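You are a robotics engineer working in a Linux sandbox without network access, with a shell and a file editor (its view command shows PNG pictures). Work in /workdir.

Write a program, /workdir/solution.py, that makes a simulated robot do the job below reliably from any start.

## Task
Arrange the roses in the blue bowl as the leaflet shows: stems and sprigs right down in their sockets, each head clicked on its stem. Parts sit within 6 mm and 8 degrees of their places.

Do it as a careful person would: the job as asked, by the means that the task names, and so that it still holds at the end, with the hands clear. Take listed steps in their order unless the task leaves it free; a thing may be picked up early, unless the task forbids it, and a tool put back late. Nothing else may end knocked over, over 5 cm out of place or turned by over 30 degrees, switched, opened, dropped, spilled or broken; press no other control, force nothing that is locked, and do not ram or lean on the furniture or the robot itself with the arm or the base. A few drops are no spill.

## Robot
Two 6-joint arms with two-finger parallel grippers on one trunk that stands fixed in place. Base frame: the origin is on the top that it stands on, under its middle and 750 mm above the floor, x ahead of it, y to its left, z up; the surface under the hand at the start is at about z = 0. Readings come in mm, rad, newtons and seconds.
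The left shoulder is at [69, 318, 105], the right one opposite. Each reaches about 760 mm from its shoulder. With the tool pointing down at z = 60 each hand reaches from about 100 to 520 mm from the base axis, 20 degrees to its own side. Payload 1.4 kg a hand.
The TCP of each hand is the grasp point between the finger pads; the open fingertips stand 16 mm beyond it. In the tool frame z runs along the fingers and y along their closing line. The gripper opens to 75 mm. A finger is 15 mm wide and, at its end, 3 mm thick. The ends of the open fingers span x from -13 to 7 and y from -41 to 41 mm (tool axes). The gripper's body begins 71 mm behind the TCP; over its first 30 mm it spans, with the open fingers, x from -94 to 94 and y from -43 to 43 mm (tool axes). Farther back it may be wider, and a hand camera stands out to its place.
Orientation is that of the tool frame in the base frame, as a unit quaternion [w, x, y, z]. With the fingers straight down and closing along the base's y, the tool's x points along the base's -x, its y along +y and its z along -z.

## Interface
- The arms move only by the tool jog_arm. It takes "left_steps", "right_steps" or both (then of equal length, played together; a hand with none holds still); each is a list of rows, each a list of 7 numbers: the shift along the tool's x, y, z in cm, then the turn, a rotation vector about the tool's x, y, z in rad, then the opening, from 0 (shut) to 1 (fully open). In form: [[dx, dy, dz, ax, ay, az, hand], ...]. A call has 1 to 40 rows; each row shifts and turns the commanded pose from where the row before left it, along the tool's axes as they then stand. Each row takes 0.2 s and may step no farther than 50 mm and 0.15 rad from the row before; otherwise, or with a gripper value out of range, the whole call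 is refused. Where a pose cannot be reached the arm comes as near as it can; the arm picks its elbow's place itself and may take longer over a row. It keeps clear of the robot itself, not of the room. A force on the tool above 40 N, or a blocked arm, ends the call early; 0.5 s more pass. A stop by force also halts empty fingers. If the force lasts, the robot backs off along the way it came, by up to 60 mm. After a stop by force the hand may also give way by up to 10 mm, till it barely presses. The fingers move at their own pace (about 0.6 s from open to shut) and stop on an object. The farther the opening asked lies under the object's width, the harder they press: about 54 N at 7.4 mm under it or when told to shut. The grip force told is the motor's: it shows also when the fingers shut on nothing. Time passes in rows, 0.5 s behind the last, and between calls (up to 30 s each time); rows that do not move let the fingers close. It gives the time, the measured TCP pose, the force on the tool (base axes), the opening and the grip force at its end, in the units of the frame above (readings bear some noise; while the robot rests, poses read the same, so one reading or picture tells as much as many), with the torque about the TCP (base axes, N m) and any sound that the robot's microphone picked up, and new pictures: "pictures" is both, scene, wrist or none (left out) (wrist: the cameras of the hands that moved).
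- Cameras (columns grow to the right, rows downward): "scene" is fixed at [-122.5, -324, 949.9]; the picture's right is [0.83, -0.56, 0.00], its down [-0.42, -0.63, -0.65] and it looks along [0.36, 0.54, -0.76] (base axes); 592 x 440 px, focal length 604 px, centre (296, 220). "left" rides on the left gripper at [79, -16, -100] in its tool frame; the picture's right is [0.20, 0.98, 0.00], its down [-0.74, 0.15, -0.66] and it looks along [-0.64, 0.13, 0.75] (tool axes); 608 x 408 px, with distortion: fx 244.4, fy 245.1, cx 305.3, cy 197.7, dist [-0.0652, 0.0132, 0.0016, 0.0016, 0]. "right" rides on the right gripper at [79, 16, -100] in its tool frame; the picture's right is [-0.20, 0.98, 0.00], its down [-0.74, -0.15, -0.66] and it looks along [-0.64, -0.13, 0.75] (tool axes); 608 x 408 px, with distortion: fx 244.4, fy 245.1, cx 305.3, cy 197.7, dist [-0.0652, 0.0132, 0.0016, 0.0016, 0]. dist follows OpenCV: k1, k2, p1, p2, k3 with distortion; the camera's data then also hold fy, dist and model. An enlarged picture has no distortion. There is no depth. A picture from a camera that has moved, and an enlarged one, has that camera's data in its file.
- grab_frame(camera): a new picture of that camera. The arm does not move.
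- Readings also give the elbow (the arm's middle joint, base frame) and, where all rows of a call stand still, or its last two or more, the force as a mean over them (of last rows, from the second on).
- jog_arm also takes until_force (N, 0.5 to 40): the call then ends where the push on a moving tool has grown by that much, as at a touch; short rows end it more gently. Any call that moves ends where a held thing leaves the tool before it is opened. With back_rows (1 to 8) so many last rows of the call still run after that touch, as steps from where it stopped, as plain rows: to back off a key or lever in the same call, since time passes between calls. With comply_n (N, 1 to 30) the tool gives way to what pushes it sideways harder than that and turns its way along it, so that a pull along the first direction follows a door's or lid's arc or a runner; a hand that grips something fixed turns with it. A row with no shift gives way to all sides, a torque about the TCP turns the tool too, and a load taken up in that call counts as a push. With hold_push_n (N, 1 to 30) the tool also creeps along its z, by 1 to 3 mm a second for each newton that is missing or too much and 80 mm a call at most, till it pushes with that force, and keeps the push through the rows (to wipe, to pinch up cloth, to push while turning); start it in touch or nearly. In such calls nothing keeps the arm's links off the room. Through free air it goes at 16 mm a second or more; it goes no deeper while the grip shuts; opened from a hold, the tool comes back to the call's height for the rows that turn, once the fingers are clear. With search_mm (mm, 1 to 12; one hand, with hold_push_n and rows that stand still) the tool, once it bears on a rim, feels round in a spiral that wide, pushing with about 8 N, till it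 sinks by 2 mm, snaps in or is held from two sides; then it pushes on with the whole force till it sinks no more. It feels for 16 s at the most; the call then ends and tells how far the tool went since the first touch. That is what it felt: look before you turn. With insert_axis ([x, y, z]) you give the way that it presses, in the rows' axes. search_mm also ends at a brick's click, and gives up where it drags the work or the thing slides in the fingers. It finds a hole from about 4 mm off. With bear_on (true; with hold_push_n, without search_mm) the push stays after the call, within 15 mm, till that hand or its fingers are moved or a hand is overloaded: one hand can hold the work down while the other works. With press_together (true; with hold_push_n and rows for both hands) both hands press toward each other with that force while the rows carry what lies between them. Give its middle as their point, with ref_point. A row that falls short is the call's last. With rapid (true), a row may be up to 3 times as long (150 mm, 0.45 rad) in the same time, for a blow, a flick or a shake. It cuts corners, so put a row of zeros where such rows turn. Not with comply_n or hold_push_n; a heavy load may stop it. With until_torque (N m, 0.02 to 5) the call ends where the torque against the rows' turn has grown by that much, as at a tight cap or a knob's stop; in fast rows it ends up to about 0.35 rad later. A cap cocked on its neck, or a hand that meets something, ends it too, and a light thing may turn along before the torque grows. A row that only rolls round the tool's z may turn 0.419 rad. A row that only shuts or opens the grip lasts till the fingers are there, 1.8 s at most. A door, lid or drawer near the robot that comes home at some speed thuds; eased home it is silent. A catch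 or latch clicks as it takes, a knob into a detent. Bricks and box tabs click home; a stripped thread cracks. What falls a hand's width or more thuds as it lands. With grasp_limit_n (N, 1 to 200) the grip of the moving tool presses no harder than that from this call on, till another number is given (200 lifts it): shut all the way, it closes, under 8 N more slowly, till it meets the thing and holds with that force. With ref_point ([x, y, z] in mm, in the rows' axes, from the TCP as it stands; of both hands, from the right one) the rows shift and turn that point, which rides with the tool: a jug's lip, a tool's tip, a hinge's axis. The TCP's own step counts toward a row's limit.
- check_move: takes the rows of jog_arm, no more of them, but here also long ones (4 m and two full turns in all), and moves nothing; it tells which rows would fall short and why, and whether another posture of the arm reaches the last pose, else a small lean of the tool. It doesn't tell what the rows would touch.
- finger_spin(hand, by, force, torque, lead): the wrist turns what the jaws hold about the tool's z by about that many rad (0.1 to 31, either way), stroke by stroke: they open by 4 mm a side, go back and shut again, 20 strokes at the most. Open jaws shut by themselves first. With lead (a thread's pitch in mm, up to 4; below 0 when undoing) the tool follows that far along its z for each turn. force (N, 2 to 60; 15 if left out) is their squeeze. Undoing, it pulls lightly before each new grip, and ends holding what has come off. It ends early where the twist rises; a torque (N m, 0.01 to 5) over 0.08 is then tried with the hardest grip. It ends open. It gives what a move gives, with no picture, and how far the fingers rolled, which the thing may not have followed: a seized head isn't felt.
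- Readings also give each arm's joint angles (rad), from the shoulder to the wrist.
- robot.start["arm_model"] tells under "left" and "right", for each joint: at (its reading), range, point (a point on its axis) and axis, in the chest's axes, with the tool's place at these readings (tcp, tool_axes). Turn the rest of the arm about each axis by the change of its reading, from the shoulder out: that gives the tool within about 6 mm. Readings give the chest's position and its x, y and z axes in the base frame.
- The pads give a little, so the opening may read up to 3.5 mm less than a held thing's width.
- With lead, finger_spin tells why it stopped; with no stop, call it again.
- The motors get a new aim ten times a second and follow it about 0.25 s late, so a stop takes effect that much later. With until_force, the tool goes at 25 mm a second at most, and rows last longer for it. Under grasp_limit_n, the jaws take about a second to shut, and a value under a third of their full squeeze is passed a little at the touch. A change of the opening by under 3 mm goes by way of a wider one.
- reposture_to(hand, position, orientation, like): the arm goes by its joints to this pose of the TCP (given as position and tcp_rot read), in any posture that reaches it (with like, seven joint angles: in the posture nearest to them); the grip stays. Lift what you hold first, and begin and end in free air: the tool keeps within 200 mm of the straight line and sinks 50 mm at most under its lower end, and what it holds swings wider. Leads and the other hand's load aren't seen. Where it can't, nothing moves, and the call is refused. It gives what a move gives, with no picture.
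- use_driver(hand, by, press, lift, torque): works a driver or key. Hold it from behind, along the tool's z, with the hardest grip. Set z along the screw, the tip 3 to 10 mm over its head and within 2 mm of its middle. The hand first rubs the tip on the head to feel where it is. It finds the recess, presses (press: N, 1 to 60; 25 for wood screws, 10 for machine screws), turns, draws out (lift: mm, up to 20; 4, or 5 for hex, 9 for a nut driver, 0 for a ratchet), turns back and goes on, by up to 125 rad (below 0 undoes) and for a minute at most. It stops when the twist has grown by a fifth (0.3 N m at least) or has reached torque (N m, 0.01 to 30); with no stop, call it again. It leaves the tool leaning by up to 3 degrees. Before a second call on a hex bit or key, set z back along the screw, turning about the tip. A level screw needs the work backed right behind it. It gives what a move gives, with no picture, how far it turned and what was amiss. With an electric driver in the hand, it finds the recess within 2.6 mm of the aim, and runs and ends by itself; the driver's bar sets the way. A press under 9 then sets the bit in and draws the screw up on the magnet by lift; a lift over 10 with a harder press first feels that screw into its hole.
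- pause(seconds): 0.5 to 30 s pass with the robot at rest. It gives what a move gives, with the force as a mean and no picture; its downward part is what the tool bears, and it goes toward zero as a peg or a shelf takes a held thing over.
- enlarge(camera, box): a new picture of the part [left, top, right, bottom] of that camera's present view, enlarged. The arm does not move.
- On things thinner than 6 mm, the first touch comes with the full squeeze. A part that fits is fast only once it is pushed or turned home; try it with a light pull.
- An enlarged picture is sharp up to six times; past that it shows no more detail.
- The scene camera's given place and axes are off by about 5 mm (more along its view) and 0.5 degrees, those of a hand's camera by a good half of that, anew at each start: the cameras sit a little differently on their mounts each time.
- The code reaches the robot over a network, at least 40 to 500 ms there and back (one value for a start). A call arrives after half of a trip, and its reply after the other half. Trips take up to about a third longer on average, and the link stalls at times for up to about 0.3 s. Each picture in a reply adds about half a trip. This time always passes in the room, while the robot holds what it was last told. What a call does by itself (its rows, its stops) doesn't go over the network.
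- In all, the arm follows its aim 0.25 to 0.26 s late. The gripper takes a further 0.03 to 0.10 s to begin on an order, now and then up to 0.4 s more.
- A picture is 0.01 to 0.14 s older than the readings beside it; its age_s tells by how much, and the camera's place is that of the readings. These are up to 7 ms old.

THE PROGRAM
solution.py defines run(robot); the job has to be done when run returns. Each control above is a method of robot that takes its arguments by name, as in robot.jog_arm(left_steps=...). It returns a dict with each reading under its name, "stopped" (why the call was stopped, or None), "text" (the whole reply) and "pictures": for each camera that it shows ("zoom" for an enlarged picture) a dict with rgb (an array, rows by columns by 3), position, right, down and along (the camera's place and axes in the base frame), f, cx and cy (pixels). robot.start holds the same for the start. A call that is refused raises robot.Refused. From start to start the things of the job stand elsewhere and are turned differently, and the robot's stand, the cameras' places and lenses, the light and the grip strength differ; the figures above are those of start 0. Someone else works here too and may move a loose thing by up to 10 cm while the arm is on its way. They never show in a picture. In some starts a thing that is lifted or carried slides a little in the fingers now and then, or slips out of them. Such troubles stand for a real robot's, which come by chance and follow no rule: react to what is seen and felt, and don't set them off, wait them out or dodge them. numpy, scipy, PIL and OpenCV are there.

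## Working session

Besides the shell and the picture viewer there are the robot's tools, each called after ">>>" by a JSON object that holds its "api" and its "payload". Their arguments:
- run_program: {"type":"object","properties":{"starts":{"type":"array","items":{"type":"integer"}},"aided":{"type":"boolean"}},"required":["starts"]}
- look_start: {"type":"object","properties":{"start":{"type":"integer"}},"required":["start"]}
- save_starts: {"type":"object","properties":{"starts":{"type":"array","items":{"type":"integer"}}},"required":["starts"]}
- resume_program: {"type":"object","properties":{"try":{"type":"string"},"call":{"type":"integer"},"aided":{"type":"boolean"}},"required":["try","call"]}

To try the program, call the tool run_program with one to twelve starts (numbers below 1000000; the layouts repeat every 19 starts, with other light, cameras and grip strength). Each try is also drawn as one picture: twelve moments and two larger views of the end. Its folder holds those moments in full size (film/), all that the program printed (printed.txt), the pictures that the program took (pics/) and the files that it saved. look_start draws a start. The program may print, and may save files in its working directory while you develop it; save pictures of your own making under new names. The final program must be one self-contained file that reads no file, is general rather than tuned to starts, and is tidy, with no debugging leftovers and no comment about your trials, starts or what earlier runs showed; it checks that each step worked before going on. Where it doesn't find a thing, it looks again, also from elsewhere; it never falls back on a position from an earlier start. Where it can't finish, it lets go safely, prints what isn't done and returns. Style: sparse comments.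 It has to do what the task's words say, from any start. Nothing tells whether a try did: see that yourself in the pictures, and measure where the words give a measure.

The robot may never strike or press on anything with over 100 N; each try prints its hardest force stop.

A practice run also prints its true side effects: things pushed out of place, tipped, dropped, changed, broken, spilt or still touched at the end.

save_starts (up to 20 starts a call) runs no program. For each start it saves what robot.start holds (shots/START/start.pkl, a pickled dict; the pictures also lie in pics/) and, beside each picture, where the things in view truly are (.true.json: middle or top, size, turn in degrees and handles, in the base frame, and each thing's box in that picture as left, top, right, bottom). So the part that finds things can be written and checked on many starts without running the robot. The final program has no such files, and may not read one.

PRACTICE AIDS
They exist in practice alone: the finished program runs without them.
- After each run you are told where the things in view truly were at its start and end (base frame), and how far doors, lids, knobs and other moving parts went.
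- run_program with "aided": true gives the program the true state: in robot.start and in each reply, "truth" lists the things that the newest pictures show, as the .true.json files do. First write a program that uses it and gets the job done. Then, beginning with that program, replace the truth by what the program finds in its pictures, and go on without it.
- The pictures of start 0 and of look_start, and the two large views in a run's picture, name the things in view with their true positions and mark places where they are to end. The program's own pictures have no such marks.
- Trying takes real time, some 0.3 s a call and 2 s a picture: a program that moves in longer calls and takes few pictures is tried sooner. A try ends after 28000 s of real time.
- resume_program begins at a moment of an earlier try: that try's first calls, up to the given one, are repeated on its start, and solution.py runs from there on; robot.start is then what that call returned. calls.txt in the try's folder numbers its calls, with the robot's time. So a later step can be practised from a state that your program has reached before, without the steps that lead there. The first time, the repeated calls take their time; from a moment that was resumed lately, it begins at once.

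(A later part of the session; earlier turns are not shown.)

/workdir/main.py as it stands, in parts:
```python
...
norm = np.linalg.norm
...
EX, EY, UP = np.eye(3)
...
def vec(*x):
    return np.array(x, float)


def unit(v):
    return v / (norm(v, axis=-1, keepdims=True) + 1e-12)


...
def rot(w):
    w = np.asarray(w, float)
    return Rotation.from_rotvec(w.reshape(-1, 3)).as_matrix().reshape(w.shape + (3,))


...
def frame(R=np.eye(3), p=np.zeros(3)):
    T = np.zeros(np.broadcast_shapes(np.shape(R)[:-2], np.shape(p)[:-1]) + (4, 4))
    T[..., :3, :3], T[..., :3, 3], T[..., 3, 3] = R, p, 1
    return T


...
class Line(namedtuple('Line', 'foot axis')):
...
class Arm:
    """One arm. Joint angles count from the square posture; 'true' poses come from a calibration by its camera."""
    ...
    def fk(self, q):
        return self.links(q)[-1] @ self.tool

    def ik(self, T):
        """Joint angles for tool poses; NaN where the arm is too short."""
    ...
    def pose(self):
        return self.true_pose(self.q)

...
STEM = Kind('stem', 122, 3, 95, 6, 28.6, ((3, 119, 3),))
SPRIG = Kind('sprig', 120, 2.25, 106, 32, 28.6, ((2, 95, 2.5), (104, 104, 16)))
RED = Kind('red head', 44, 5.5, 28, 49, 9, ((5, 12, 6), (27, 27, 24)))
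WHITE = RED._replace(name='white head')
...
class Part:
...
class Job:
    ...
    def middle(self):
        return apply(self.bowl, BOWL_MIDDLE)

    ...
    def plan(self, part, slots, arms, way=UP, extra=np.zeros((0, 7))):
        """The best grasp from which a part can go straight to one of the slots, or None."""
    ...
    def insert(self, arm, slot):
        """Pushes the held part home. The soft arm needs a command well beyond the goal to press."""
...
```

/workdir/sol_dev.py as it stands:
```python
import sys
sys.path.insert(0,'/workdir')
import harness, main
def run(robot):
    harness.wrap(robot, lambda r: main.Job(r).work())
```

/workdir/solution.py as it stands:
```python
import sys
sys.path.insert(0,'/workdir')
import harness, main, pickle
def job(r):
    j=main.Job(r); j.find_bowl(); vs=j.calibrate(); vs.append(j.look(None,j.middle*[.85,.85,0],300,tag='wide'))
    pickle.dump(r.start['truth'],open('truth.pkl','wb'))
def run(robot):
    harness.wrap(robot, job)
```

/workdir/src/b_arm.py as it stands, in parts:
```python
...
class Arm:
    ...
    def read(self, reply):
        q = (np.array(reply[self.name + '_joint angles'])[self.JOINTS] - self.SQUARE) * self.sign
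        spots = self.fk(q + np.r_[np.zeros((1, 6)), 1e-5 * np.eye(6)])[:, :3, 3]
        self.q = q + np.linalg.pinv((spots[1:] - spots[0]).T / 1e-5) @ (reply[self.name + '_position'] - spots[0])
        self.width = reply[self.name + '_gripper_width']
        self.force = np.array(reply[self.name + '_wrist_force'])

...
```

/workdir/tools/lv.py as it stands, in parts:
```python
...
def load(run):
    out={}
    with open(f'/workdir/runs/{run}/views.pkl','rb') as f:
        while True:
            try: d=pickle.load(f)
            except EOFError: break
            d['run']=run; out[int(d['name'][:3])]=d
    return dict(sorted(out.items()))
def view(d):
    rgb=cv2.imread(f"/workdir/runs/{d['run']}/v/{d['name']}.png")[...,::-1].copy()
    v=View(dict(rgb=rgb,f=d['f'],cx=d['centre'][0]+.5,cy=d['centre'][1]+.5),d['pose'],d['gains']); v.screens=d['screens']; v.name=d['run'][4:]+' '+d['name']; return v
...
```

```bash
cd /workdir; cp sol_dev.py solution.py; cat > tools/stub.py <<'EOF'
import sys,os,shutil; sys.path.insert(0,'/workdir'); shutil.rmtree('/tmp/dry',True); os.makedirs('/tmp/dry'); os.chdir('/tmp/dry')
import pickle,json,runpy,numpy as np,main as M,harness as H
from main import *
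class Stub:
    class Refused(Exception): pass
    def __init__(s,n):
        s.start=pickle.load(open(f'/workdir/shots/{n}/start.pkl','rb')); s.start['truth']=json.load(open(f'/workdir/shots/{n}/pics/000_scene.true.json'))['things']
        s.a={h:M.Arm(s,h) for h in('left','right')}; s.T={h:a.fk(a.q) for h,a in s.a.items()}; s.r=dict(s.start); s.r['text']=''; s.r['heard']='snap'; s.w={}
    def jog_arm(s,**k):
        for h,a in s.a.items():
            for row in k.get(h+'_steps',[]):
                row=np.array(row); assert M.norm(row[:3])<=5 and M.norm(row[3:6])<=.15,row; s.T[h]=s.T[h]@M.frame(M.rot(row[3:6]),row[:3]*10); s.r[h+'_gripper_width']=row[6]*75 if row[6] else s.w[h]; s.r['clock']+=.2
            q=np.zeros(7); q[a.JOINTS]=a.ik(s.T[h])*a.sign+a.SQUARE; s.r[h+'_joint angles']=q; s.r[h+'_position']=s.T[h][:3,3]
        s.r['clock']+=.7
        return dict(s.r)
    def check_move(s,**k): return {'text':''}
    def enlarge(s,camera,box): return {'pictures':{'zoom':s.start['pictures'][camera]}}
st=Stub(int(sys.argv[1]))
def fix(self,view,rough=0):
    if view.arm: view.arm.fixes.append(0)
    return True
Job.fix=fix
def marks(v,l): 
    side=unit(np.cross(l.axis,v.eye-l.foot)); return [(0,side,0,.2),(50,side,0,.2)]
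M.sight_foot=lambda v,p,r:marks(v,p.line); M.sight_stem=marks; M.sight_loose=lambda v,p:p.line; M.peg_first=lambda *a:False; M.SAVE=lambda *a:0
Job.check=lambda *a:None
T=st.start['truth']; stm=[t['centre'] for t in T if t['name']=='rose stem']; B=vec(min(x[0] for x in stm)+75,stm[0][1]-155,0)
def fb(self):
    if self.bowl is None: self.bowl=frame(p=B); self.box=self.middle[:2] + [[-400, -230], [200, 210]]
Job.find_bowl=fb
LYING=eval(sys.argv[2]) if len(sys.argv)>2 else {}
class FS:
    def __init__(s,*a): pass
    def rods(s,n):
        out=[]
        for t in T:
            k={'rose stem':STEM,'green sprig':SPRIG,'red rose head':RED,'white rose head':WHITE}.get(t['name'])
            if k: out.append(Part(k,Line(vec(*t['centre'])-UP*k.length/2,UP)))
        for i,(f,a) in LYING.items(): out[i].line=Line(B+f,unit(vec(*a)))
        return out
    def heads(s,*a): return []
M.Survey=FS
g=Job.grasp
def gr(self,plan): st.w[plan.arm.name]=plan.part.kind.width if abs((plan.pose[:3,3]-plan.part.line.foot)@plan.part.line.axis-plan.part.kind.grip)<15 else 4.5; return g(self,plan)
Job.grasp=gr
runpy.run_path('/workdir/solution.py')['run'](st)
EOF
time python tools/stub.py 0; grep -vE "push|sight|align|grip" /tmp/dry/out.txt | cut -c1-200
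```

```text
[1 2s cpu1]   reply None ['']
[2 3s cpu1]   reply None ['']
[3 7s cpu1]   reply None ['']
[6 9s cpu1]   reply None ['']
[9 13s cpu1]   reply None ['']
[12 15s cpu1]   reply None ['']
[15 21s cpu1]   reply None ['']
[18 25s cpu2]   reply None ['']
[19 30s cpu2]   reply None ['']
[22 32s cpu2]   reply None ['']
[25 35s cpu2]   reply None ['']
[28 40s cpu2]   reply None ['']
[31 41s cpu2]   reply None ['']
[34 48s cpu2]   reply None ['']
[37 53s cpu2]   reply None ['']
[39 53s cpu2] stock 15 ste [242 361   8]; ste [294 361   8]; spr [497 292   8]; ste [346 361   8]; ste [398 361   8]; spr [427 301   8]; ste [450 361   8]; ste [502 361   8]; spr [422 126   8]; red [1
[39 53s cpu2] plan stem [294. 361.   8.] 13.57 left 36.00
[40 56s cpu2]   reply None ['']
[43 59s cpu2]   reply None ['']
[44 59s cpu2]   reply None ['']
[45 61s cpu2]   reply None ['']
[45 61s cpu3] stage 0 left 17.57 3.91
[46 65s cpu3]   reply None ['']
[47 68s cpu3]   reply None ['']
[50 71s cpu3]   reply None ['']
[52 73s cpu3]   reply None ['']
[55 74s cpu3]   reply None ['']
[56 77s cpu3]   reply None ['']
[57 79s cpu3]   reply None ['']
[58 80s cpu3]   reply None ['']
[59 80s cpu3]   reply None ['']
[60 82s cpu3]   reply None ['']
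[60 82s cpu3] plan stem [346. 361.   8.] 13.57 left 36.00
[61 87s cpu3]   reply None ['']
[62 90s cpu3]   reply None ['']
[65 93s cpu3]   reply None ['']
[66 94s cpu3]   reply None ['']
[67 96s cpu3]   reply None ['']
[67 96s cpu3] stage 2 left 19.98 3.68
[68 102s cpu4]   reply None ['']
[69 107s cpu4]   reply None ['']
[72 110s cpu4]   reply None ['']
[75 111s cpu4]   reply None ['']
[76 113s cpu4]   reply None ['']
[77 115s cpu4]   reply None ['']
[78 116s cpu4]   reply None ['']
[79 117s cpu4]   reply None ['']
[80 119s cpu4]   reply None ['']
[80 119s cpu4] plan stem [242. 361.   8.] 13.57 left 36.00
[80 119s cpu5] route right [23.22 76.87] 151 2
[81 125s cpu5]   reply None ['']
[82 130s cpu5]   reply None ['']
[85 133s cpu5]   reply None ['']
[86 134s cpu5]   reply None ['']
[87 136s cpu5]   reply None ['']
[87 136s cpu5] stage 1 left 19.73 3.89
[88 140s cpu5]   reply None ['']
[89 147s cpu5]   reply None ['']
[92 150s cpu6]   reply None ['']
[94 152s cpu6]   reply None ['']
[97 153s cpu6]   reply None ['']
[98 155s cpu6]   reply None ['']
[99 157s cpu6]   reply None ['']
[100 158s cpu6]   reply None ['']
[101 159s cpu6]   reply None ['']
[102 161s cpu6]   reply None ['']
[102 161s cpu6] plan stem [398. 361.   8.] 9.50 left 36.00
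[103 168s cpu6]   reply None ['']
[104 172s cpu6]   reply None ['']
[107 174s cpu6]   reply None ['']
[108 175s cpu6]   reply None ['']
[109 177s cpu6]   reply None ['']
[109 177s cpu6] stage 3 left 19.24 3.85
[110 181s cpu6]   reply None ['']
[111 183s cpu6]   reply None ['']
[114 189s cpu6]   reply None ['']
[116 191s cpu6]   reply None ['']
[119 193s cpu6]   reply None ['']
[120 195s cpu6]   reply None ['']
[121 197s cpu6]   reply None ['']
[122 198s cpu6]   reply None ['']
[123 199s cpu6]   reply None ['']
[124 200s cpu6]   reply None ['']
[124 200s cpu7] plan stem [450. 361.   8.] 7.95 left 36.00
[125 206s cpu7]   reply None ['']
[126 211s cpu7]   reply None ['']
[129 214s cpu7]   reply None ['']
[130 215s cpu7]   reply None ['']
[131 217s cpu7]   reply None ['']
[131 217s cpu7] stage 4 left 16.56 3.58
[132 223s cpu7]   reply None ['']
[133 231s cpu7]   reply None ['']
[134 233s cpu7]   reply None ['']
[137 236s cpu7]   reply None ['']
[140 237s cpu7]   reply None ['']
[141 239s cpu7]   reply None ['']
[142 241s cpu7]   reply None ['']
[143 242s cpu7]   reply None ['']
[144 243s cpu7]   reply None ['']
[145 245s cpu7]   reply None ['']
[145 245s cpu7] plan stem [502. 361.   8.] 3.33 left 52.00
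[146 251s cpu7]   reply None ['']
[147 256s cpu7]   reply None ['']
[150 259s cpu7]   reply None ['']
[151 260s cpu7]   reply None ['']
[152 262s cpu7]   reply None ['']
[152 262s cpu8] stage 5 left 6.82 3.87
[153 266s cpu8]   reply None ['']
[154 271s cpu8]   reply None ['']
[157 274s cpu8]   reply None ['']
[159 276s cpu8]   reply None ['']
[162 277s cpu8]   reply None ['']
[163 279s cpu8]   reply None ['']
[164 281s cpu8]   reply None ['']
[165 282s cpu8]   reply None ['']
[166 283s cpu8]   reply None ['']
[167 285s cpu8]   reply None ['']
[167 285s cpu8] plan sprig [422. 126.   8.] 6.76 left 28.00
[168 288s cpu8]   reply None ['']
[171 291s cpu8]   reply None ['']
[172 292s cpu8]   reply None ['']
[173 294s cpu8]   reply None ['']
[173 294s cpu9] stage 8 left 18.08 3.05
[173 294s cpu9] route right [53.61 18.05] 10 3
[174 301s cpu9]   reply None ['']
[174 301s cpu9] route left [35.54 17.63] 14 2
[175 308s cpu9]   reply None ['']
[178 310s cpu9]   reply None ['']
[181 311s cpu9]   reply None ['']
[182 314s cpu9]   reply None ['']
[183 315s cpu9]   reply None ['']
[184 316s cpu9]   reply None ['']
[185 317s cpu9]   reply None ['']
[186 319s cpu9]   reply None ['']
[186 319s cpu9] plan sprig [427. 301.   8.] 7.28 left 20.00
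[186 319s cpu10] route left [27.45 38.5 ] 11 2
[187 327s cpu10]   reply None ['']
[190 330s cpu10]   reply None ['']
[191 331s cpu10]   reply None ['']
[192 333s cpu10]   reply None ['']
[192 333s cpu10] stage 7 left 17.90 3.40
[193 336s cpu10]   reply None ['']
[194 340s cpu10]   reply None ['']
[197 342s cpu10]   reply None ['']
[200 344s cpu10]   reply None ['']
[201 346s cpu10]   reply None ['']
[202 348s cpu10]   reply None ['']
[203 349s cpu10]   reply None ['']
[204 350s cpu10]   reply None ['']
[205 351s cpu10]   reply None ['']
[205 351s cpu10] plan sprig [497. 292.   8.] 3.33 left 52.00
[206 355s cpu10]   reply None ['']
[209 358s cpu10]   reply None ['']
[210 359s cpu10]   reply None ['']
[211 361s cpu10]   reply None ['']
[211 361s cpu10] stage 6 left 6.62 3.96
[212 363s cpu10]   reply None ['']
[213 366s cpu10]   reply None ['']
[216 369s cpu10]   reply None ['']
[219 370s cpu10]   reply None ['']
[220 372s cpu10]   reply None ['']
[221 374s cpu10]   reply None ['']
[222 375s cpu10]   reply None ['']
[223 376s cpu10]   reply None ['']
[224 378s cpu10]   reply None ['']
[224 378s cpu11] plan red head [496. 137.   8.] 5.80 left 44.00
[225 383s cpu11]   reply None ['']
[225 383s cpu11] route left [35.36 11.4 ] 10 2
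[226 389s cpu11]   reply None ['']
[229 392s cpu11]   reply None ['']
[230 393s cpu11]   reply None ['']
[231 395s cpu11]   reply None ['']
[231 395s cpu11] stage 0 left 18.08 3.92
[232 398s cpu11]   reply None ['']
[232 398s cpu11] route left [11.29 20.98] 21 3
[233 407s cpu11]   reply None ['']
[234 412s cpu11]   reply None ['']
[237 414s cpu11]   reply None ['']
[240 416s cpu11]   reply None ['']
[241 417s cpu11]   reply None ['']
[242 418s cpu11]   reply None ['']
[243 419s cpu11]   reply None ['']
[244 421s cpu11]   reply None ['']
[244 421s cpu11] plan red head [146.  67.   0.] 3.45 left 44.00
[244 421s cpu12] route left [30.68 15.31] 23 3
[245 430s cpu12]   reply None ['']
[248 433s cpu12]   reply None ['']
[249 434s cpu12]   reply None ['']
[250 436s cpu12]   reply None ['']
[250 436s cpu12] stage 2 left 12.24 3.89
[251 438s cpu12]   reply None ['']
[251 438s cpu12] route left [15.3  20.98] 19 3
[252 447s cpu12]   reply None ['']
[253 449s cpu12]   reply None ['']
[256 452s cpu12]   reply None ['']
[259 453s cpu12]   reply None ['']
[260 455s cpu12]   reply None ['']
[261 456s cpu12]   reply None ['']
[262 457s cpu12]   reply None ['']
[263 458s cpu12]   reply None ['']
[263 458s cpu12] plan red head [496.  54.   8.] 7.73 left 44.00
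[264 463s cpu12]   reply None ['']
[265 467s cpu12]   reply None ['']
[268 470s cpu12]   reply None ['']
[269 471s cpu12]   reply None ['']
[270 473s cpu12]   reply None ['']
[270 473s cpu13] stage 1 left 10.21 3.91
[271 477s cpu13]   reply None ['']
[271 477s cpu13] route left [13.65 20.97] 32 3
[272 486s cpu13]   reply None ['']
[273 488s cpu13]   reply None ['']
[276 490s cpu13]   reply None ['']
[279 491s cpu13]   reply None ['']
[280 493s cpu13]   reply None ['']
[281 494s cpu13]   reply None ['']
[282 495s cpu13]   reply None ['']
[283 497s cpu13]   reply None ['']
[283 497s cpu13] plan white head [330.  54.   8.] 6.40 left 44.00
[284 501s cpu13]   reply None ['']
[284 501s cpu13] route left [30.71 13.59] 21 3
[285 509s cpu13]   reply None ['']
[288 512s cpu14]   reply None ['']
[289 513s cpu14]   reply None ['']
[290 515s cpu14]   reply None ['']
[290 515s cpu14] stage 3 left 19.75 3.81
[291 520s cpu14]   reply None ['']
[291 520s cpu15] route left [13.68 20.97] 139 3
[292 529s cpu15]   reply None ['']
[293 537s cpu15]   reply None ['']
[294 540s cpu15]   reply None ['']
[297 542s cpu15]   reply None ['']
[300 543s cpu15]   reply None ['']
[301 545s cpu15]   reply None ['']
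[302 546s cpu15]   reply None ['']
[303 547s cpu15]   reply None ['']
[304 549s cpu15]   reply None ['']
[304 549s cpu15] plan white head [484. 233.   8.] 4.07 left 28.00
[305 554s cpu15]   reply None ['']
[306 559s cpu15]   reply None ['']
[309 562s cpu15]   reply None ['']
[310 563s cpu15]   reply None ['']
[311 565s cpu15]   reply None ['']
[311 565s cpu16] stage 4 left 19.89 3.70
[312 570s cpu16]   reply None ['']
[312 570s cpu16] route left [15.06 20.96] 15 3
[313 578s cpu16]   reply None ['']
[316 580s cpu16]   reply None ['']
[319 581s cpu16]   reply None ['']
[320 583s cpu16]   reply None ['']
[321 584s cpu16]   reply None ['']
[322 585s cpu16]   reply None ['']
[323 587s cpu16]   reply None ['']
[323 587s cpu16] plan white head [413.  54.   8.] 6.32 right 44.00
[324 591s cpu16]   reply None ['']
[327 594s cpu16]   reply None ['']
[328 595s cpu16]   reply None ['']
[329 597s cpu16]   reply None ['']
[329 597s cpu16] stage 5 right 18.89 3.62
[330 600s cpu16]   reply None ['']
[331 603s cpu16]   reply None ['']
[334 605s cpu16]   reply None ['']
[337 607s cpu16]   reply None ['']
[338 608s cpu16]   reply None ['']
[339 609s cpu16]   reply None ['']
[340 610s cpu16]   reply None ['']
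[341 612s cpu16]   reply None ['']
[342 618s cpu17]   reply None ['']
[343 622s cpu17]   reply None ['']
real	0m16.513s
user	0m15.539s
sys	0m1.070s
```

```bash
cd /workdir; sed -i "s/s.r\['text'\]=''/s.r['text']='clock: 0'/" tools/stub.py; cat > tools/sum.py <<'EOF'
import sys,glob,re
for d in sorted(glob.glob('/workdir/runs/%s_*'%sys.argv[1]),key=lambda d:int(d.split('start')[-1])):
    L=open(d+'/out.txt').read().split('\n')
    print(d.split('/')[-1],'seated',sum('seated' in l for l in L),'aligns',sum(' align' in l for l in L),'extra',sum(bool(re.search(r'sight [234] ',l)) for l in L),L[-2][:20])
    for l in L:
        if re.search(sys.argv[2] if len(sys.argv)>2 else 'TROUBLE|reply|Error|hand over',l): print('    ',l[:230])
EOF
```

```text
(no output)
```

>>> {"api": "run_program", "payload": {"starts": [19,20,21,22,23,24,25,27]}}

```text
start 19: the program ran to its end; ended at 719 s after 418 calls; force stops 0; side effects: none; picture: runs/011_start19/film.png
truly, at the start (base frame, mm): rose stem middle [242.0, 361.0, 69.0], turned -90.0 degrees; rose stem middle [294.0, 361.0, 69.0], turned -90.0 degrees; green sprig middle [497.0, 292.0, 68.0], turned -90.0 degrees; rose stem middle [346.0, 361.0, 69.0], turned -90.0 degrees; rose stem middle [398.0, 361.0, 69.0], turned -90.0 degrees; green sprig middle [427.0, 301.0, 68.0], turned -93.0 degrees; rose stem middle [450.0, 361.0, 69.0], turned -90.0 degrees; rose stem middle [502.0, 361.0, 69.0], turned -90.0 degrees; green sprig middle [422.0, 126.0, 68.0], turned -90.0 degrees; red rose head middle [146.0, 67.0, 22.0], turned -57.0 degrees; white rose head middle [330.0, 54.0, 30.0], turned -50.0 degrees; red rose head middle [496.0, 54.0, 30.0], turned -10.0 degrees; white rose head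 middle [413.0, 54.0, 30.0], turned 30.0 degrees; red rose head middle [496.0, 137.0, 30.0], turned 70.0 degrees; white rose head middle [484.0, 233.0, 30.0], turned 68.0 degrees; red cloth napkin middle [305.0, 558.0, 20.0], its own corners [[343.0, 545.0, 1.0], [339.0, 443.0, 1.0], [367.0, 500.0, 24.0], [301.0, 664.0, 1.0]], 20% lying open
truly, at the end (base frame, mm): rose stem middle [305.0, 227.0, 128.0], turned 167.0 degrees; rose stem middle [342.0, 206.0, 128.0], turned -118.0 degrees; green sprig middle [380.0, 206.0, 120.0], turned -79.0 degrees; rose stem middle [305.0, 184.0, 128.0], turned -175.0 degrees; rose stem middle [347.0, 258.0, 120.0], turned -85.0 degrees; green sprig middle [286.0, 260.0, 120.0], turned -62.0 degrees; rose stem middle [257.0, 206.0, 120.0], turned -173.0 degrees; rose stem middle [347.0, 154.0, 120.0], turned -125.0 degrees; green sprig middle [286.0, 152.0, 120.0], turned -174.0 degrees; red rose head middle [360.0, 206.0, 199.0], turned -72.0 degrees; white rose head middle [367.0, 120.0, 182.0], turned 4.0 degrees; red rose head middle [295.0, 242.0, 199.0], turned -74.0 degrees; white rose head middle [360.0, 7.0, 28.0], turned -35.0 degrees; red rose head middle [297.0, 168.0, 199.0], turned 135.0 degrees; white rose head middle [218.0, 205.0, 182.0], turned -13.0 degrees; red cloth napkin middle [305.0, 558.0, 20.0], its own corners [[343.0, 545.0, 1.0], [339.0, 443.0, 1.0], [367.0, 500.0, 24.0], [301.0, 664.0, 1.0]], 20% lying open
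the white head cannot be passed on
the white head cannot be passed on
the white head cannot be passed on
the white head cannot be passed on
the white head cannot be passed on
the white head cannot be passed on

start 20: the program ran to its end; ended at 948 s after 482 calls; force stops 0; side effects: none; picture: runs/011_start20/film.png
truly, at the start (base frame, mm): rose stem middle [242.0, 411.0, 69.0], turned -90.0 degrees; rose stem middle [294.0, 411.0, 69.0], turned -90.0 degrees; green sprig middle [497.0, 342.0, 68.0], turned -90.0 degrees; rose stem middle [346.0, 411.0, 69.0], turned -90.0 degrees; rose stem middle [398.0, 411.0, 69.0], turned -90.0 degrees; green sprig middle [427.0, 349.0, 68.0], turned -90.0 degrees; rose stem middle [450.0, 411.0, 69.0], turned -90.0 degrees; rose stem middle [502.0, 411.0, 69.0], turned -90.0 degrees; green sprig middle [422.0, 176.0, 68.0], turned -90.0 degrees; red rose head middle [156.0, 151.0, 22.0], turned 162.0 degrees; white rose head middle [330.0, 104.0, 30.0], turned -50.0 degrees; red rose head middle [496.0, 104.0, 30.0], turned -10.0 degrees; white rose head middle [413.0, 104.0, 30.0], turned 30.0 degrees; red rose head middle [496.0, 187.0, 30.0], turned 70.0 degrees; white rose head middle [482.0, 285.0, 30.0], turned 11.0 degrees; red cloth napkin middle [305.0, 608.0, 20.0], its own corners [[343.0, 595.0, 1.0], [339.0, 493.0, 1.0], [367.0, 550.0, 24.0], [301.0, 714.0, 1.0]], 20% lying open
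truly, at the end (base frame, mm): rose stem middle [305.0, 278.0, 128.0], turned -99.0 degrees; rose stem middle [342.0, 256.0, 128.0], turned 178.0 degrees; green sprig middle [380.0, 256.0, 120.0], turned -46.0 degrees; rose stem middle [305.0, 234.0, 128.0], turned -165.0 degrees; rose stem middle [347.0, 308.0, 120.0], turned -76.0 degrees; green sprig middle [286.0, 310.0, 120.0], turned -74.0 degrees; rose stem middle [257.0, 256.0, 120.0], turned -128.0 degrees; rose stem middle [347.0, 204.0, 120.0], turned -131.0 degrees; green sprig middle [286.0, 202.0, 120.0], turned -158.0 degrees; red rose head middle [360.0, 256.0, 199.0], turned 164.0 degrees; white rose head middle [366.0, 169.0, 182.0], turned -35.0 degrees; red rose head middle [297.0, 294.0, 199.0], turned -32.0 degrees; white rose head middle [394.0, 164.0, 30.0], turned 12.0 degrees; red rose head middle [296.0, 219.0, 199.0], turned 20.0 degrees; white rose head middle [218.0, 256.0, 182.0], turned -96.0 degrees; red cloth napkin middle [305.0, 608.0, 20.0], its own corners [[343.0, 595.0, 1.0], [339.0, 493.0, 1.0], [367.0, 550.0, 24.0], [301.0, 714.0, 1.0]], 20% lying open
the stem is not where it was
the white head cannot be passed on
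the white head cannot be passed on
the white head cannot be passed on
the white head cannot be passed on
the white head cannot be passed on
the white head cannot be passed on

start 21: the program ran to its end; ended at 1088 s after 584 calls; force stops 0; side effects: none; picture: runs/011_start21/film.png
truly, at the start (base frame, mm): rose stem middle [242.0, 411.0, 69.0], turned -90.0 degrees; rose stem middle [294.0, 411.0, 69.0], turned -90.0 degrees; green sprig middle [497.0, 342.0, 68.0], turned -90.0 degrees; rose stem middle [346.0, 411.0, 69.0], turned -90.0 degrees; rose stem middle [398.0, 411.0, 69.0], turned -90.0 degrees; green sprig middle [427.0, 349.0, 68.0], turned -90.0 degrees; rose stem middle [450.0, 411.0, 69.0], turned -90.0 degrees; rose stem middle [502.0, 411.0, 69.0], turned -90.0 degrees; green sprig middle [422.0, 176.0, 68.0], turned -90.0 degrees; red rose head middle [134.0, 196.0, 22.0], turned -25.0 degrees; white rose head middle [330.0, 104.0, 30.0], turned -50.0 degrees; red rose head middle [497.0, 82.0, 30.0], turned -176.0 degrees; white rose head middle [413.0, 104.0, 30.0], turned 30.0 degrees; red rose head middle [496.0, 187.0, 30.0], turned 70.0 degrees; white rose head middle [496.0, 270.0, 30.0], turned 110.0 degrees; red cloth napkin middle [305.0, 608.0, 20.0], its own corners [[343.0, 595.0, 1.0], [339.0, 493.0, 1.0], [367.0, 550.0, 24.0], [301.0, 714.0, 1.0]], 20% lying open
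truly, at the end (base frame, mm): rose stem middle [259.0, 254.0, 120.0], turned -133.0 degrees; rose stem middle [307.0, 235.0, 128.0], turned -150.0 degrees; green sprig middle [381.0, 259.0, 120.0], turned -76.0 degrees; rose stem middle [343.0, 258.0, 128.0], turned -106.0 degrees; rose stem middle [306.0, 278.0, 128.0], turned -94.0 degrees; green sprig middle [285.0, 309.0, 120.0], turned -53.0 degrees; rose stem middle [346.0, 310.0, 120.0], turned -72.0 degrees; rose stem middle [351.0, 206.0, 120.0], turned -115.0 degrees; green sprig middle [290.0, 201.0, 120.0], turned -154.0 degrees; red rose head middle [297.0, 294.0, 199.0], turned -6.0 degrees; white rose head middle [373.0, 173.0, 182.0], turned -45.0 degrees; red rose head middle [361.0, 259.0, 199.0], turned 159.0 degrees; white rose head middle [220.0, 252.0, 182.0], turned 13.0 degrees; red rose head middle [298.0, 219.0, 199.0], turned 136.0 degrees; white rose head middle [364.0, 345.0, 182.0], turned 165.0 degrees; red cloth napkin middle [305.0, 608.0, 20.0], its own corners [[343.0, 595.0, 1.0], [339.0, 493.0, 1.0], [367.0, 550.0, 24.0], [301.0, 714.0, 1.0]], 20% lying open
the stem does not go home
the right arm was stopped: out of reach
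the left arm was stopped: out of reach
the sprig cannot be passed on
the right arm was stopped: out of reach
the sprig is not where it was

start 22: the program ran to its end; ended at 1075 s after 558 calls; force stops 0; side effects: none; picture: runs/011_start22/film.png
truly, at the start (base frame, mm): rose stem middle [242.0, 361.0, 69.0], turned -90.0 degrees; rose stem middle [294.0, 361.0, 69.0], turned -90.0 degrees; green sprig middle [497.0, 292.0, 68.0], turned -90.0 degrees; rose stem middle [346.0, 361.0, 69.0], turned -90.0 degrees; rose stem middle [398.0, 361.0, 69.0], turned -90.0 degrees; green sprig middle [427.0, 299.0, 68.0], turned -90.0 degrees; rose stem middle [450.0, 361.0, 69.0], turned -90.0 degrees; rose stem middle [502.0, 361.0, 69.0], turned -90.0 degrees; green sprig middle [422.0, 126.0, 68.0], turned -90.0 degrees; red rose head middle [116.0, 168.0, 22.0], turned 38.0 degrees; white rose head middle [330.0, 54.0, 30.0], turned -50.0 degrees; red rose head middle [496.0, 54.0, 30.0], turned -10.0 degrees; white rose head middle [413.0, 54.0, 30.0], turned 30.0 degrees; red rose head middle [496.0, 137.0, 30.0], turned 70.0 degrees; white rose head middle [496.0, 220.0, 30.0], turned 110.0 degrees; red cloth napkin middle [305.0, 558.0, 20.0], its own corners [[343.0, 545.0, 1.0], [339.0, 443.0, 1.0], [367.0, 500.0, 24.0], [301.0, 664.0, 1.0]], 20% lying open
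truly, at the end (base frame, mm): rose stem middle [305.0, 228.0, 128.0], turned -127.0 degrees; rose stem middle [342.0, 206.0, 128.0], turned -127.0 degrees; green sprig middle [286.0, 260.0, 120.0], turned -15.0 degrees; rose stem middle [305.0, 184.0, 128.0], turned -174.0 degrees; rose stem middle [348.0, 258.0, 120.0], turned -63.0 degrees; green sprig middle [286.0, 152.0, 120.0], turned -165.0 degrees; rose stem middle [257.0, 205.0, 120.0], turned -171.0 degrees; rose stem middle [347.0, 154.0, 120.0], turned -118.0 degrees; green sprig middle [380.0, 206.0, 120.0], turned -5.0 degrees; red rose head middle [297.0, 168.0, 199.0], turned 50.0 degrees; white rose head middle [218.0, 205.0, 182.0], turned -130.0 degrees; red rose head middle [297.0, 244.0, 199.0], turned -28.0 degrees; white rose head middle [368.0, 291.0, 182.0], turned -13.0 degrees; red rose head middle [360.0, 205.0, 199.0], turned 115.0 degrees; white rose head middle [367.0, 120.0, 182.0], turned 20.0 degrees; red cloth napkin middle [305.0, 558.0, 20.0], its own corners [[343.0, 545.0, 1.0], [339.0, 443.0, 1.0], [367.0, 500.0, 24.0], [301.0, 664.0, 1.0]], 20% lying open
the stem is not where it was
no sprig is to be seen
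the left arm was stopped: out of reach
no white head is within reach

start 23: the program ran to its end; ended at 989 s after 486 calls; force stops 0; side effects: none; picture: runs/011_start23/film.png
truly, at the start (base frame, mm): rose stem middle [242.0, 411.0, 69.0], turned -90.0 degrees; rose stem middle [294.0, 411.0, 69.0], turned -90.0 degrees; green sprig middle [497.0, 342.0, 68.0], turned -90.0 degrees; rose stem middle [346.0, 411.0, 69.0], turned -90.0 degrees; rose stem middle [398.0, 411.0, 69.0], turned -90.0 degrees; green sprig middle [427.0, 349.0, 68.0], turned -90.0 degrees; rose stem middle [450.0, 411.0, 69.0], turned -90.0 degrees; rose stem middle [502.0, 411.0, 69.0], turned -90.0 degrees; green sprig middle [422.0, 176.0, 68.0], turned -90.0 degrees; red rose head middle [191.0, 109.0, 17.0], turned 78.0 degrees; white rose head middle [330.0, 104.0, 30.0], turned -50.0 degrees; red rose head middle [496.0, 104.0, 30.0], turned -10.0 degrees; white rose head middle [413.0, 104.0, 30.0], turned 30.0 degrees; red rose head middle [496.0, 187.0, 30.0], turned 70.0 degrees; white rose head middle [496.0, 270.0, 30.0], turned 110.0 degrees; red cloth napkin middle [305.0, 608.0, 20.0], its own corners [[343.0, 595.0, 1.0], [339.0, 493.0, 1.0], [367.0, 550.0, 24.0], [301.0, 714.0, 1.0]], 20% lying open
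truly, at the end (base frame, mm): rose stem middle [347.0, 204.0, 120.0], turned -124.0 degrees; rose stem middle [305.0, 235.0, 128.0], turned -152.0 degrees; green sprig middle [497.0, 341.0, 68.0], turned -90.0 degrees; rose stem middle [342.0, 256.0, 128.0], turned -104.0 degrees; rose stem middle [305.0, 278.0, 128.0], turned -100.0 degrees; green sprig middle [386.0, 381.0, 18.0], turned 159.0 degrees; rose stem middle [349.0, 308.0, 120.0], turned -162.0 degrees; rose stem middle [258.0, 256.0, 120.0], turned -138.0 degrees; green sprig middle [286.0, 202.0, 120.0], turned -157.0 degrees; red rose head middle [296.0, 293.0, 199.0], turned -86.0 degrees; white rose head middle [366.0, 170.0, 182.0], turned 13.0 degrees; red rose head middle [296.0, 219.0, 199.0], turned -35.0 degrees; white rose head middle [218.0, 256.0, 182.0], turned -4.0 degrees; red rose head middle [360.0, 256.0, 199.0], turned 131.0 degrees; white rose head middle [369.0, 341.0, 182.0], turned 19.0 degrees; red cloth napkin middle [305.0, 608.0, 20.0], its own corners [[343.0, 595.0, 1.0], [339.0, 493.0, 1.0], [367.0, 550.0, 24.0], [301.0, 714.0, 1.0]], 20% lying open
no stem is within reach
the right arm was stopped: out of reach
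the right arm was stopped: out of reach
the left arm was stopped: out of reach
the left arm was stopped: out of reach
the left arm was stopped: out of reach
the left arm was stopped: out of reach
the left arm was stopped: out of reach
the left arm was stopped: out of reach

start 24: the program ran to its end; ended at 884 s after 480 calls; force stops 0; side effects: none; picture: runs/011_start24/film.png
truly, at the start (base frame, mm): rose stem middle [242.0, 361.0, 69.0], turned -90.0 degrees; rose stem middle [294.0, 361.0, 69.0], turned -90.0 degrees; green sprig middle [497.0, 292.0, 68.0], turned -90.0 degrees; rose stem middle [346.0, 361.0, 69.0], turned -90.0 degrees; rose stem middle [398.0, 361.0, 69.0], turned -90.0 degrees; green sprig middle [427.0, 299.0, 68.0], turned -90.0 degrees; rose stem middle [450.0, 361.0, 69.0], turned -90.0 degrees; rose stem middle [502.0, 361.0, 69.0], turned -90.0 degrees; green sprig middle [422.0, 126.0, 68.0], turned -90.0 degrees; red rose head middle [216.0, 89.0, 30.0], turned -117.0 degrees; white rose head middle [330.0, 54.0, 30.0], turned -50.0 degrees; red rose head middle [496.0, 54.0, 30.0], turned -10.0 degrees; white rose head middle [413.0, 54.0, 30.0], turned 30.0 degrees; red rose head middle [496.0, 137.0, 30.0], turned 70.0 degrees; white rose head middle [496.0, 220.0, 30.0], turned 110.0 degrees; red cloth napkin middle [305.0, 558.0, 20.0], its own corners [[343.0, 545.0, 1.0], [339.0, 443.0, 1.0], [367.0, 500.0, 24.0], [301.0, 664.0, 1.0]], 20% lying open
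truly, at the end (base frame, mm): rose stem middle [347.0, 258.0, 120.0], turned -137.0 degrees; green sprig middle [380.0, 206.0, 120.0], turned -79.0 degrees; rose stem middle [342.0, 206.0, 128.0], turned -133.0 degrees; rose stem middle [305.0, 227.0, 128.0], turned -163.0 degrees; green sprig middle [286.0, 260.0, 120.0], turned -48.0 degrees; rose stem middle [257.0, 206.0, 120.0], turned 107.0 degrees; rose stem middle [347.0, 154.0, 120.0], turned -110.0 degrees; green sprig middle [286.0, 152.0, 120.0], turned -159.0 degrees; red rose head middle [360.0, 206.0, 199.0], turned -162.0 degrees; white rose head middle [367.0, 120.0, 182.0], turned 5.0 degrees; red rose head middle [296.0, 243.0, 199.0], turned -75.0 degrees; white rose head middle [218.0, 207.0, 182.0], turned 23.0 degrees; red rose head middle [295.0, 169.0, 199.0], turned 136.0 degrees; white rose head middle [367.0, 292.0, 182.0], turned -166.0 degrees; red cloth napkin middle [305.0, 558.0, 20.0], its own corners [[343.0, 545.0, 1.0], [339.0, 443.0, 1.0], [367.0, 500.0, 24.0], [301.0, 664.0, 1.0]], 20% lying open; green tea tray middle [372.0, -134.0, 10.0], turned -90.0 degrees

start 25: the program ran to its end; ended at 802 s after 423 calls; force stops 0; side effects: none; picture: runs/011_start25/film.png
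truly, at the start (base frame, mm): rose stem middle [192.0, 411.0, 69.0], turned -90.0 degrees; rose stem middle [244.0, 411.0, 69.0], turned -90.0 degrees; green sprig middle [447.0, 342.0, 68.0], turned -90.0 degrees; rose stem middle [296.0, 411.0, 69.0], turned -90.0 degrees; rose stem middle [348.0, 411.0, 69.0], turned -90.0 degrees; green sprig middle [375.0, 352.0, 68.0], turned -85.0 degrees; rose stem middle [400.0, 411.0, 69.0], turned -90.0 degrees; rose stem middle [452.0, 411.0, 69.0], turned -90.0 degrees; green sprig middle [372.0, 176.0, 68.0], turned -90.0 degrees; red rose head middle [71.0, 89.0, 22.0], turned -87.0 degrees; white rose head middle [280.0, 104.0, 30.0], turned -50.0 degrees; red rose head middle [446.0, 104.0, 30.0], turned -10.0 degrees; white rose head middle [363.0, 104.0, 30.0], turned 30.0 degrees; red rose head middle [446.0, 187.0, 30.0], turned 70.0 degrees; white rose head middle [446.0, 270.0, 30.0], turned 110.0 degrees; red cloth napkin middle [255.0, 608.0, 20.0], its own corners [[293.0, 595.0, 1.0], [289.0, 493.0, 1.0], [317.0, 550.0, 24.0], [251.0, 714.0, 1.0]], 20% lying open
truly, at the end (base frame, mm): rose stem middle [256.0, 279.0, 128.0], turned -158.0 degrees; rose stem middle [292.0, 256.0, 128.0], turned -91.0 degrees; green sprig middle [330.0, 255.0, 120.0], turned -80.0 degrees; rose stem middle [254.0, 236.0, 128.0], turned -116.0 degrees; rose stem middle [207.0, 259.0, 120.0], turned 162.0 degrees; green sprig middle [237.0, 312.0, 120.0], turned -57.0 degrees; rose stem middle [295.0, 204.0, 120.0], turned 171.0 degrees; rose stem middle [299.0, 308.0, 120.0], turned -65.0 degrees; green sprig middle [234.0, 204.0, 120.0], turned -178.0 degrees; red rose head middle [248.0, 295.0, 199.0], turned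 34.0 degrees; white rose head middle [314.0, 169.0, 182.0], turned 5.0 degrees; red rose head middle [245.0, 220.0, 199.0], turned 7.0 degrees; white rose head middle [363.0, 104.0, 30.0], turned 30.0 degrees; red rose head middle [310.0, 256.0, 199.0], turned 122.0 degrees; white rose head middle [320.0, 341.0, 182.0], turned -148.0 degrees; red cloth napkin middle [255.0, 608.0, 20.0], its own corners [[293.0, 595.0, 1.0], [289.0, 493.0, 1.0], [317.0, 550.0, 24.0], [251.0, 714.0, 1.0]], 20% lying open
the white head cannot be passed on
the white head cannot be passed on
the white head cannot be passed on
the white head cannot be passed on
the white head cannot be passed on
the white head cannot be passed on

start 27: the program ran to its end; ended at 854 s after 477 calls; force stops 0; side effects: none; picture: runs/011_start27/film.png
truly, at the start (base frame, mm): rose stem middle [242.0, 361.0, 69.0], turned -90.0 degrees; rose stem middle [294.0, 361.0, 69.0], turned -90.0 degrees; green sprig middle [508.0, 289.0, 16.0], turned 133.0 degrees; rose stem middle [346.0, 361.0, 69.0], turned -90.0 degrees; rose stem middle [398.0, 361.0, 69.0], turned -90.0 degrees; green sprig middle [427.0, 299.0, 68.0], turned -90.0 degrees; rose stem middle [450.0, 361.0, 69.0], turned -90.0 degrees; rose stem middle [502.0, 361.0, 69.0], turned -90.0 degrees; green sprig middle [422.0, 126.0, 68.0], turned -90.0 degrees; red rose head middle [251.0, 88.0, 30.0], turned 4.0 degrees; white rose head middle [330.0, 54.0, 30.0], turned -50.0 degrees; red rose head middle [496.0, 54.0, 30.0], turned -10.0 degrees; white rose head middle [413.0, 54.0, 30.0], turned 30.0 degrees; red rose head middle [496.0, 137.0, 30.0], turned 70.0 degrees; white rose head middle [496.0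, 220.0, 30.0], turned 110.0 degrees; red cloth napkin middle [305.0, 558.0, 20.0], its own corners [[343.0, 545.0, 1.0], [339.0, 443.0, 1.0], [367.0, 500.0, 24.0], [301.0, 664.0, 1.0]], 20% lying open
truly, at the end (base frame, mm): rose stem middle [305.0, 228.0, 128.0], turned 166.0 degrees; rose stem middle [304.0, 185.0, 128.0], turned -160.0 degrees; green sprig middle [482.0, 328.0, 33.0], turned -13.0 degrees; rose stem middle [342.0, 206.0, 128.0], turned -138.0 degrees; rose stem middle [349.0, 257.0, 120.0], turned -92.0 degrees; green sprig middle [287.0, 261.0, 120.0], turned -96.0 degrees; rose stem middle [257.0, 207.0, 120.0], turned 107.0 degrees; rose stem middle [347.0, 154.0, 120.0], turned -175.0 degrees; green sprig middle [285.0, 152.0, 120.0], turned -166.0 degrees; red rose head middle [360.0, 206.0, 199.0], turned -50.0 degrees; white rose head middle [366.0, 119.0, 182.0], turned 9.0 degrees; red rose head middle [297.0, 243.0, 199.0], turned -75.0 degrees; white rose head middle [218.0, 209.0, 182.0], turned 13.0 degrees; red rose head middle [294.0, 170.0, 199.0], turned 145.0 degrees; white rose head middle [369.0, 291.0, 182.0], turned 171.0 degrees; red cloth napkin middle [305.0, 558.0, 20.0], its own corners [[343.0, 545.0, 1.0], [339.0, 443.0, 1.0], [367.0, 500.0, 24.0], [301.0, 664.0, 1.0]], 20% lying open
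the sprig cannot be passed on
the sprig cannot be passed on
the sprig cannot be passed on
the sprig cannot be passed on
the sprig cannot be passed on
the sprig cannot be passed on
the right arm cannot reach along the way
the right arm cannot reach along the way
the white head cannot be passed on
```

```bash
cd /workdir; python tools/sum.py 011 'TROUBLE|reply|Error|hand over|stock|bowl' | cut -c1-420 | awk '!/cannot be passed/ || c++%6==0' | grep -v "bowl \[" | head -90
```

```text
011_start19 seated 14 aligns 31 extra 17 [416 709s cpu46] rou
     [44 62s cpu19] stock 15 ste [405 364   8]; ste [299 361   8]; ste [249 358   8]; ste [353 362   8]; ste [456 363   8]; ste [510 364   8]; spr [431 301   8]; spr [504 293   8]; spr [428 127   8]; red [151  68   1]; red [501 138  10
     [405 680s cpu40] TROUBLE the white head cannot be passed on
011_start20 seated 14 aligns 34 extra 21 [481 939s cpu65] rou
     [44 80s cpu19] stock 15 ste [288 396   8]; ste [237 398   8]; ste [339 399   8]; ste [389 396   8]; ste [444 399   8]; ste [498 402   8]; spr [492 330   8]; spr [420 336   8]; ste [288 403   8]; red [149 140   2]; red [489  93  10
     [106 202s cpu23] TROUBLE the stem is not where it was
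     [144 278s cpu38] stock 13 ste [236 400   8]; ste [392 401   8]; ste [495 401   8]; ste [446 400   8]; spr [492 330   8]; spr [420 338   8]; spr [416 164   8]; red [149 140   2]; red [490 176   9]; red [490  92   9]; whi [406  93  
     [469 898s cpu59] TROUBLE the white head cannot be passed on
011_start21 seated 15 aligns 50 extra 37 [582 1077s cpu73] se
     [44 73s cpu19] stock 15 ste [389 405   8]; ste [287 406   8]; ste [234 407   8]; ste [338 405   8]; ste [493 405   8]; ste [443 407   8]; spr [420 346   8]; spr [415 172   8]; spr [489 336   8]; red [127 191   1]; red [489 183   8
     [219 377s cpu29] TROUBLE the stem does not go home
     [221 389s cpu30]   reply None ['the left forearm leant on something, up to 7 N']
     [222 394s cpu30]   reply None ['the left forearm leant on something, up to 5 N']
     [253 459s cpu34]   reply None ["right hand out of reach, approached as far as the arm can: row 12 (row 12: the arm can't take that pose from this posture; short by 19.0 mm and 0.052 rad)"]
     [253 459s cpu34] TROUBLE the right arm was stopped: out of reach
     [256 472s cpu34]   reply None ["left hand out of reach, approached as far as the arm can: row 10 (row 10: the arm can't take that pose from this posture; short by 18.0 mm and 0.07 rad)"]
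     [256 472s cpu34] TROUBLE the left arm was stopped: out of reach
     [259 479s cpu36] TROUBLE the sprig cannot be passed on
     [263 502s cpu39]   reply None ["right hand out of reach, approached as far as the arm can: row 23 (row 23: the arm can't take that pose from this posture; short by 13.0 mm and 0.035 rad)"]
     [263 502s cpu39] TROUBLE the right arm was stopped: out of reach
     [330 653s cpu49] TROUBLE the sprig is not where it was
     [369 732s cpu62] stock 7 spr [491 338   8]; red [127 192   3]; red [489 183   9]; red [488  77  11]; whi [406 100  10]; whi [322 100  10]; whi [486 266  10]
011_start22 seated 15 aligns 38 extra 12 [556 1065s cpu81] se
     [44 71s cpu19] stock 15 ste [407 366   8]; ste [253 364   8]; ste [303 366   8]; ste [358 366   8]; ste [512 365   8]; ste [459 365   8]; spr [508 297   8]; spr [438 306   8]; ste [248 366   8]; red [126 175   1]; red [505 143  10
     [97 180s cpu22] TROUBLE the stem is not where it was
     [135 248s cpu37] stock 13 ste [253 365   8]; ste [406 364   8]; ste [513 366   8]; ste [459 368   8]; spr [438 306   8]; spr [508 299   8]; ste [510 369   8]; red [126 174   2]; red [505 143   9]; red [506  60   9]; whi [340  60  
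     [288 535s cpu46] TROUBLE no sprig is to be seen
     [326 600s cpu59] stock 7 spr [432 131   8]; red [125 175   1]; red [505 143   9]; red [505  59   9]; whi [422  60  10]; whi [552   6  -5]; whi [543 245  12][ 0.77 -0.57  0.29]
     [408 769s cpu63]   reply None ["left hand out of reach, approached as far as the arm can: row 3 (row 3: the arm can't take that pose from this posture; short by 16.0 mm and 0.07 rad)"]
     [408 769s cpu63] TROUBLE the left arm was stopped: out of reach
     [458 860s cpu66] TROUBLE no white head is within reach
     [496 950s cpu78] stock 2 whi [339  59   8]; whi [505 226   8]
011_start23 seated 13 aligns 37 extra 13 [483 974s cpu58] rou
     [41 78s cpu17] stock 15 ste [407 414   8]; ste [304 414   8]; ste [251 414   8]; ste [355 411   8]; ste [514 414   8]; ste [459 412   8]; spr [437 352   8]; spr [432 178   8]; spr [253 410   8]; red [221 107   9][-0.93  0.28  0.24
     [178 328s cpu25] TROUBLE no stem is within reach
     [218 412s cpu39] stock 10 ste [252 416   8]; spr [431 177   8]; spr [437 351   8]; ste [537 381  64][-0.52 -0.65  0.56]; red [221 112  10][-0.93 -0.01  0.38]; red [505 105  10]; red [505 189   9]; whi [421 106  11]; whi [338 107  
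     [253 500s cpu43]   reply None ['right hand out of reach, approached as far as the arm can: row 22 (row 22: joint 4 at its end (1 is at the shoulder); short by 4.0 mm and 0.052 rad)']
     [253 500s cpu43] TROUBLE the right arm was stopped: out of reach
     [286 581s cpu48]   reply None ['right hand out of reach, approached as far as the arm can: row 18 (row 18: the arm would meet the other arm; short by 8.0 mm and 0.087 rad)']
     [286 581s cpu48] TROUBLE the right arm was stopped: out of reach
     [296 613s cpu49]   reply None ['left hand out of reach, approached as far as the arm can: row 2 (row 2: the arm would meet the other arm; short by 5.0 mm and 0.035 rad)']
     [296 613s cpu49] TROUBLE the left arm was stopped: out of reach
     [298 617s cpu49]   reply None ['left hand out of reach, approached as far as the arm can: row 10 (row 10: the arm would meet the other arm; short by 4.0 mm and 0.017 rad)']
     [298 617s cpu49] TROUBLE the left arm was stopped: out of reach
     [299 619s cpu49]   reply None ['left hand out of reach, approached as far as the arm can: row 6 (row 6: the arm would meet the other arm; short by 14.0 mm and 0.07 rad)']
     [299 619s cpu49] TROUBLE the left arm was stopped: out of reach
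     [300 620s cpu49]   reply None ['left hand out of reach, approached as far as the arm can: row 1 (row 1: the arm would meet the other arm; short by 14.0 mm and 0.07 rad)']
     [300 620s cpu49] TROUBLE the left arm was stopped: out of reach
     [301 621s cpu49]   reply None ['left hand out of reach, approached as far as the arm can: row 1 (row 1: the arm would meet the other arm; short by 16.0 mm and 0.07 rad)']
     [301 621s cpu49] TROUBLE the left arm was stopped: out of reach
     [460 932s cpu56]   reply None ["left hand out of reach, approached as far as the arm can: row 28 (row 28: the arm can't take that pose from this posture; short by 11.0 mm and 0.035 rad)"]
     [460 932s cpu56] TROUBLE the left arm was stopped: out of reach
011_start24 seated 15 aligns 43 extra 34 [478 873s cpu49] sea
     [45 70s cpu20] stock 15 ste [314 373   8]; ste [414 369   8]; ste [263 373   8]; ste [364 371   8]; ste [518 367   8]; ste [465 367   8]; spr [516 302   8]; spr [446 311   8]; spr [438 137   8]; red [232 102  10]; red [511 147  11
011_start25 seated 14 aligns 33 extra 18 [421 792s cpu47] rou
     [44 78s cpu19] stock 15 ste [242 416   8]; ste [342 412   8]; ste [293 418   8]; ste [450 416   8]; ste [394 412   8]; spr [374 359   8]; ste [187 411   8]; spr [444 347   8]; spr [367 181   8]; red [68 95  2]; red [442 109   9]; 
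     [416 766s cpu46] TROUBLE the white head cannot be passed on
011_start27 seated 14 aligns 39 extra 26 [475 842s cpu54] sea
     [44 62s cpu19] stock 15 ste [238 346   8]; ste [394 349   8]; ste [498 347   8]; ste [289 348   8]; ste [445 346   8]; spr [461 237  13][0.74 0.68 0.02]; ste [341 346   8]; spr [417 113   8]; spr [422 286   8]; red [245  75  10]; 
     [282 498s cpu44] TROUBLE the sprig cannot be passed on
     [379 692s cpu49] TROUBLE the right arm cannot reach along the way
     [379 692s cpu49] TROUBLE the right arm cannot reach along the way
```

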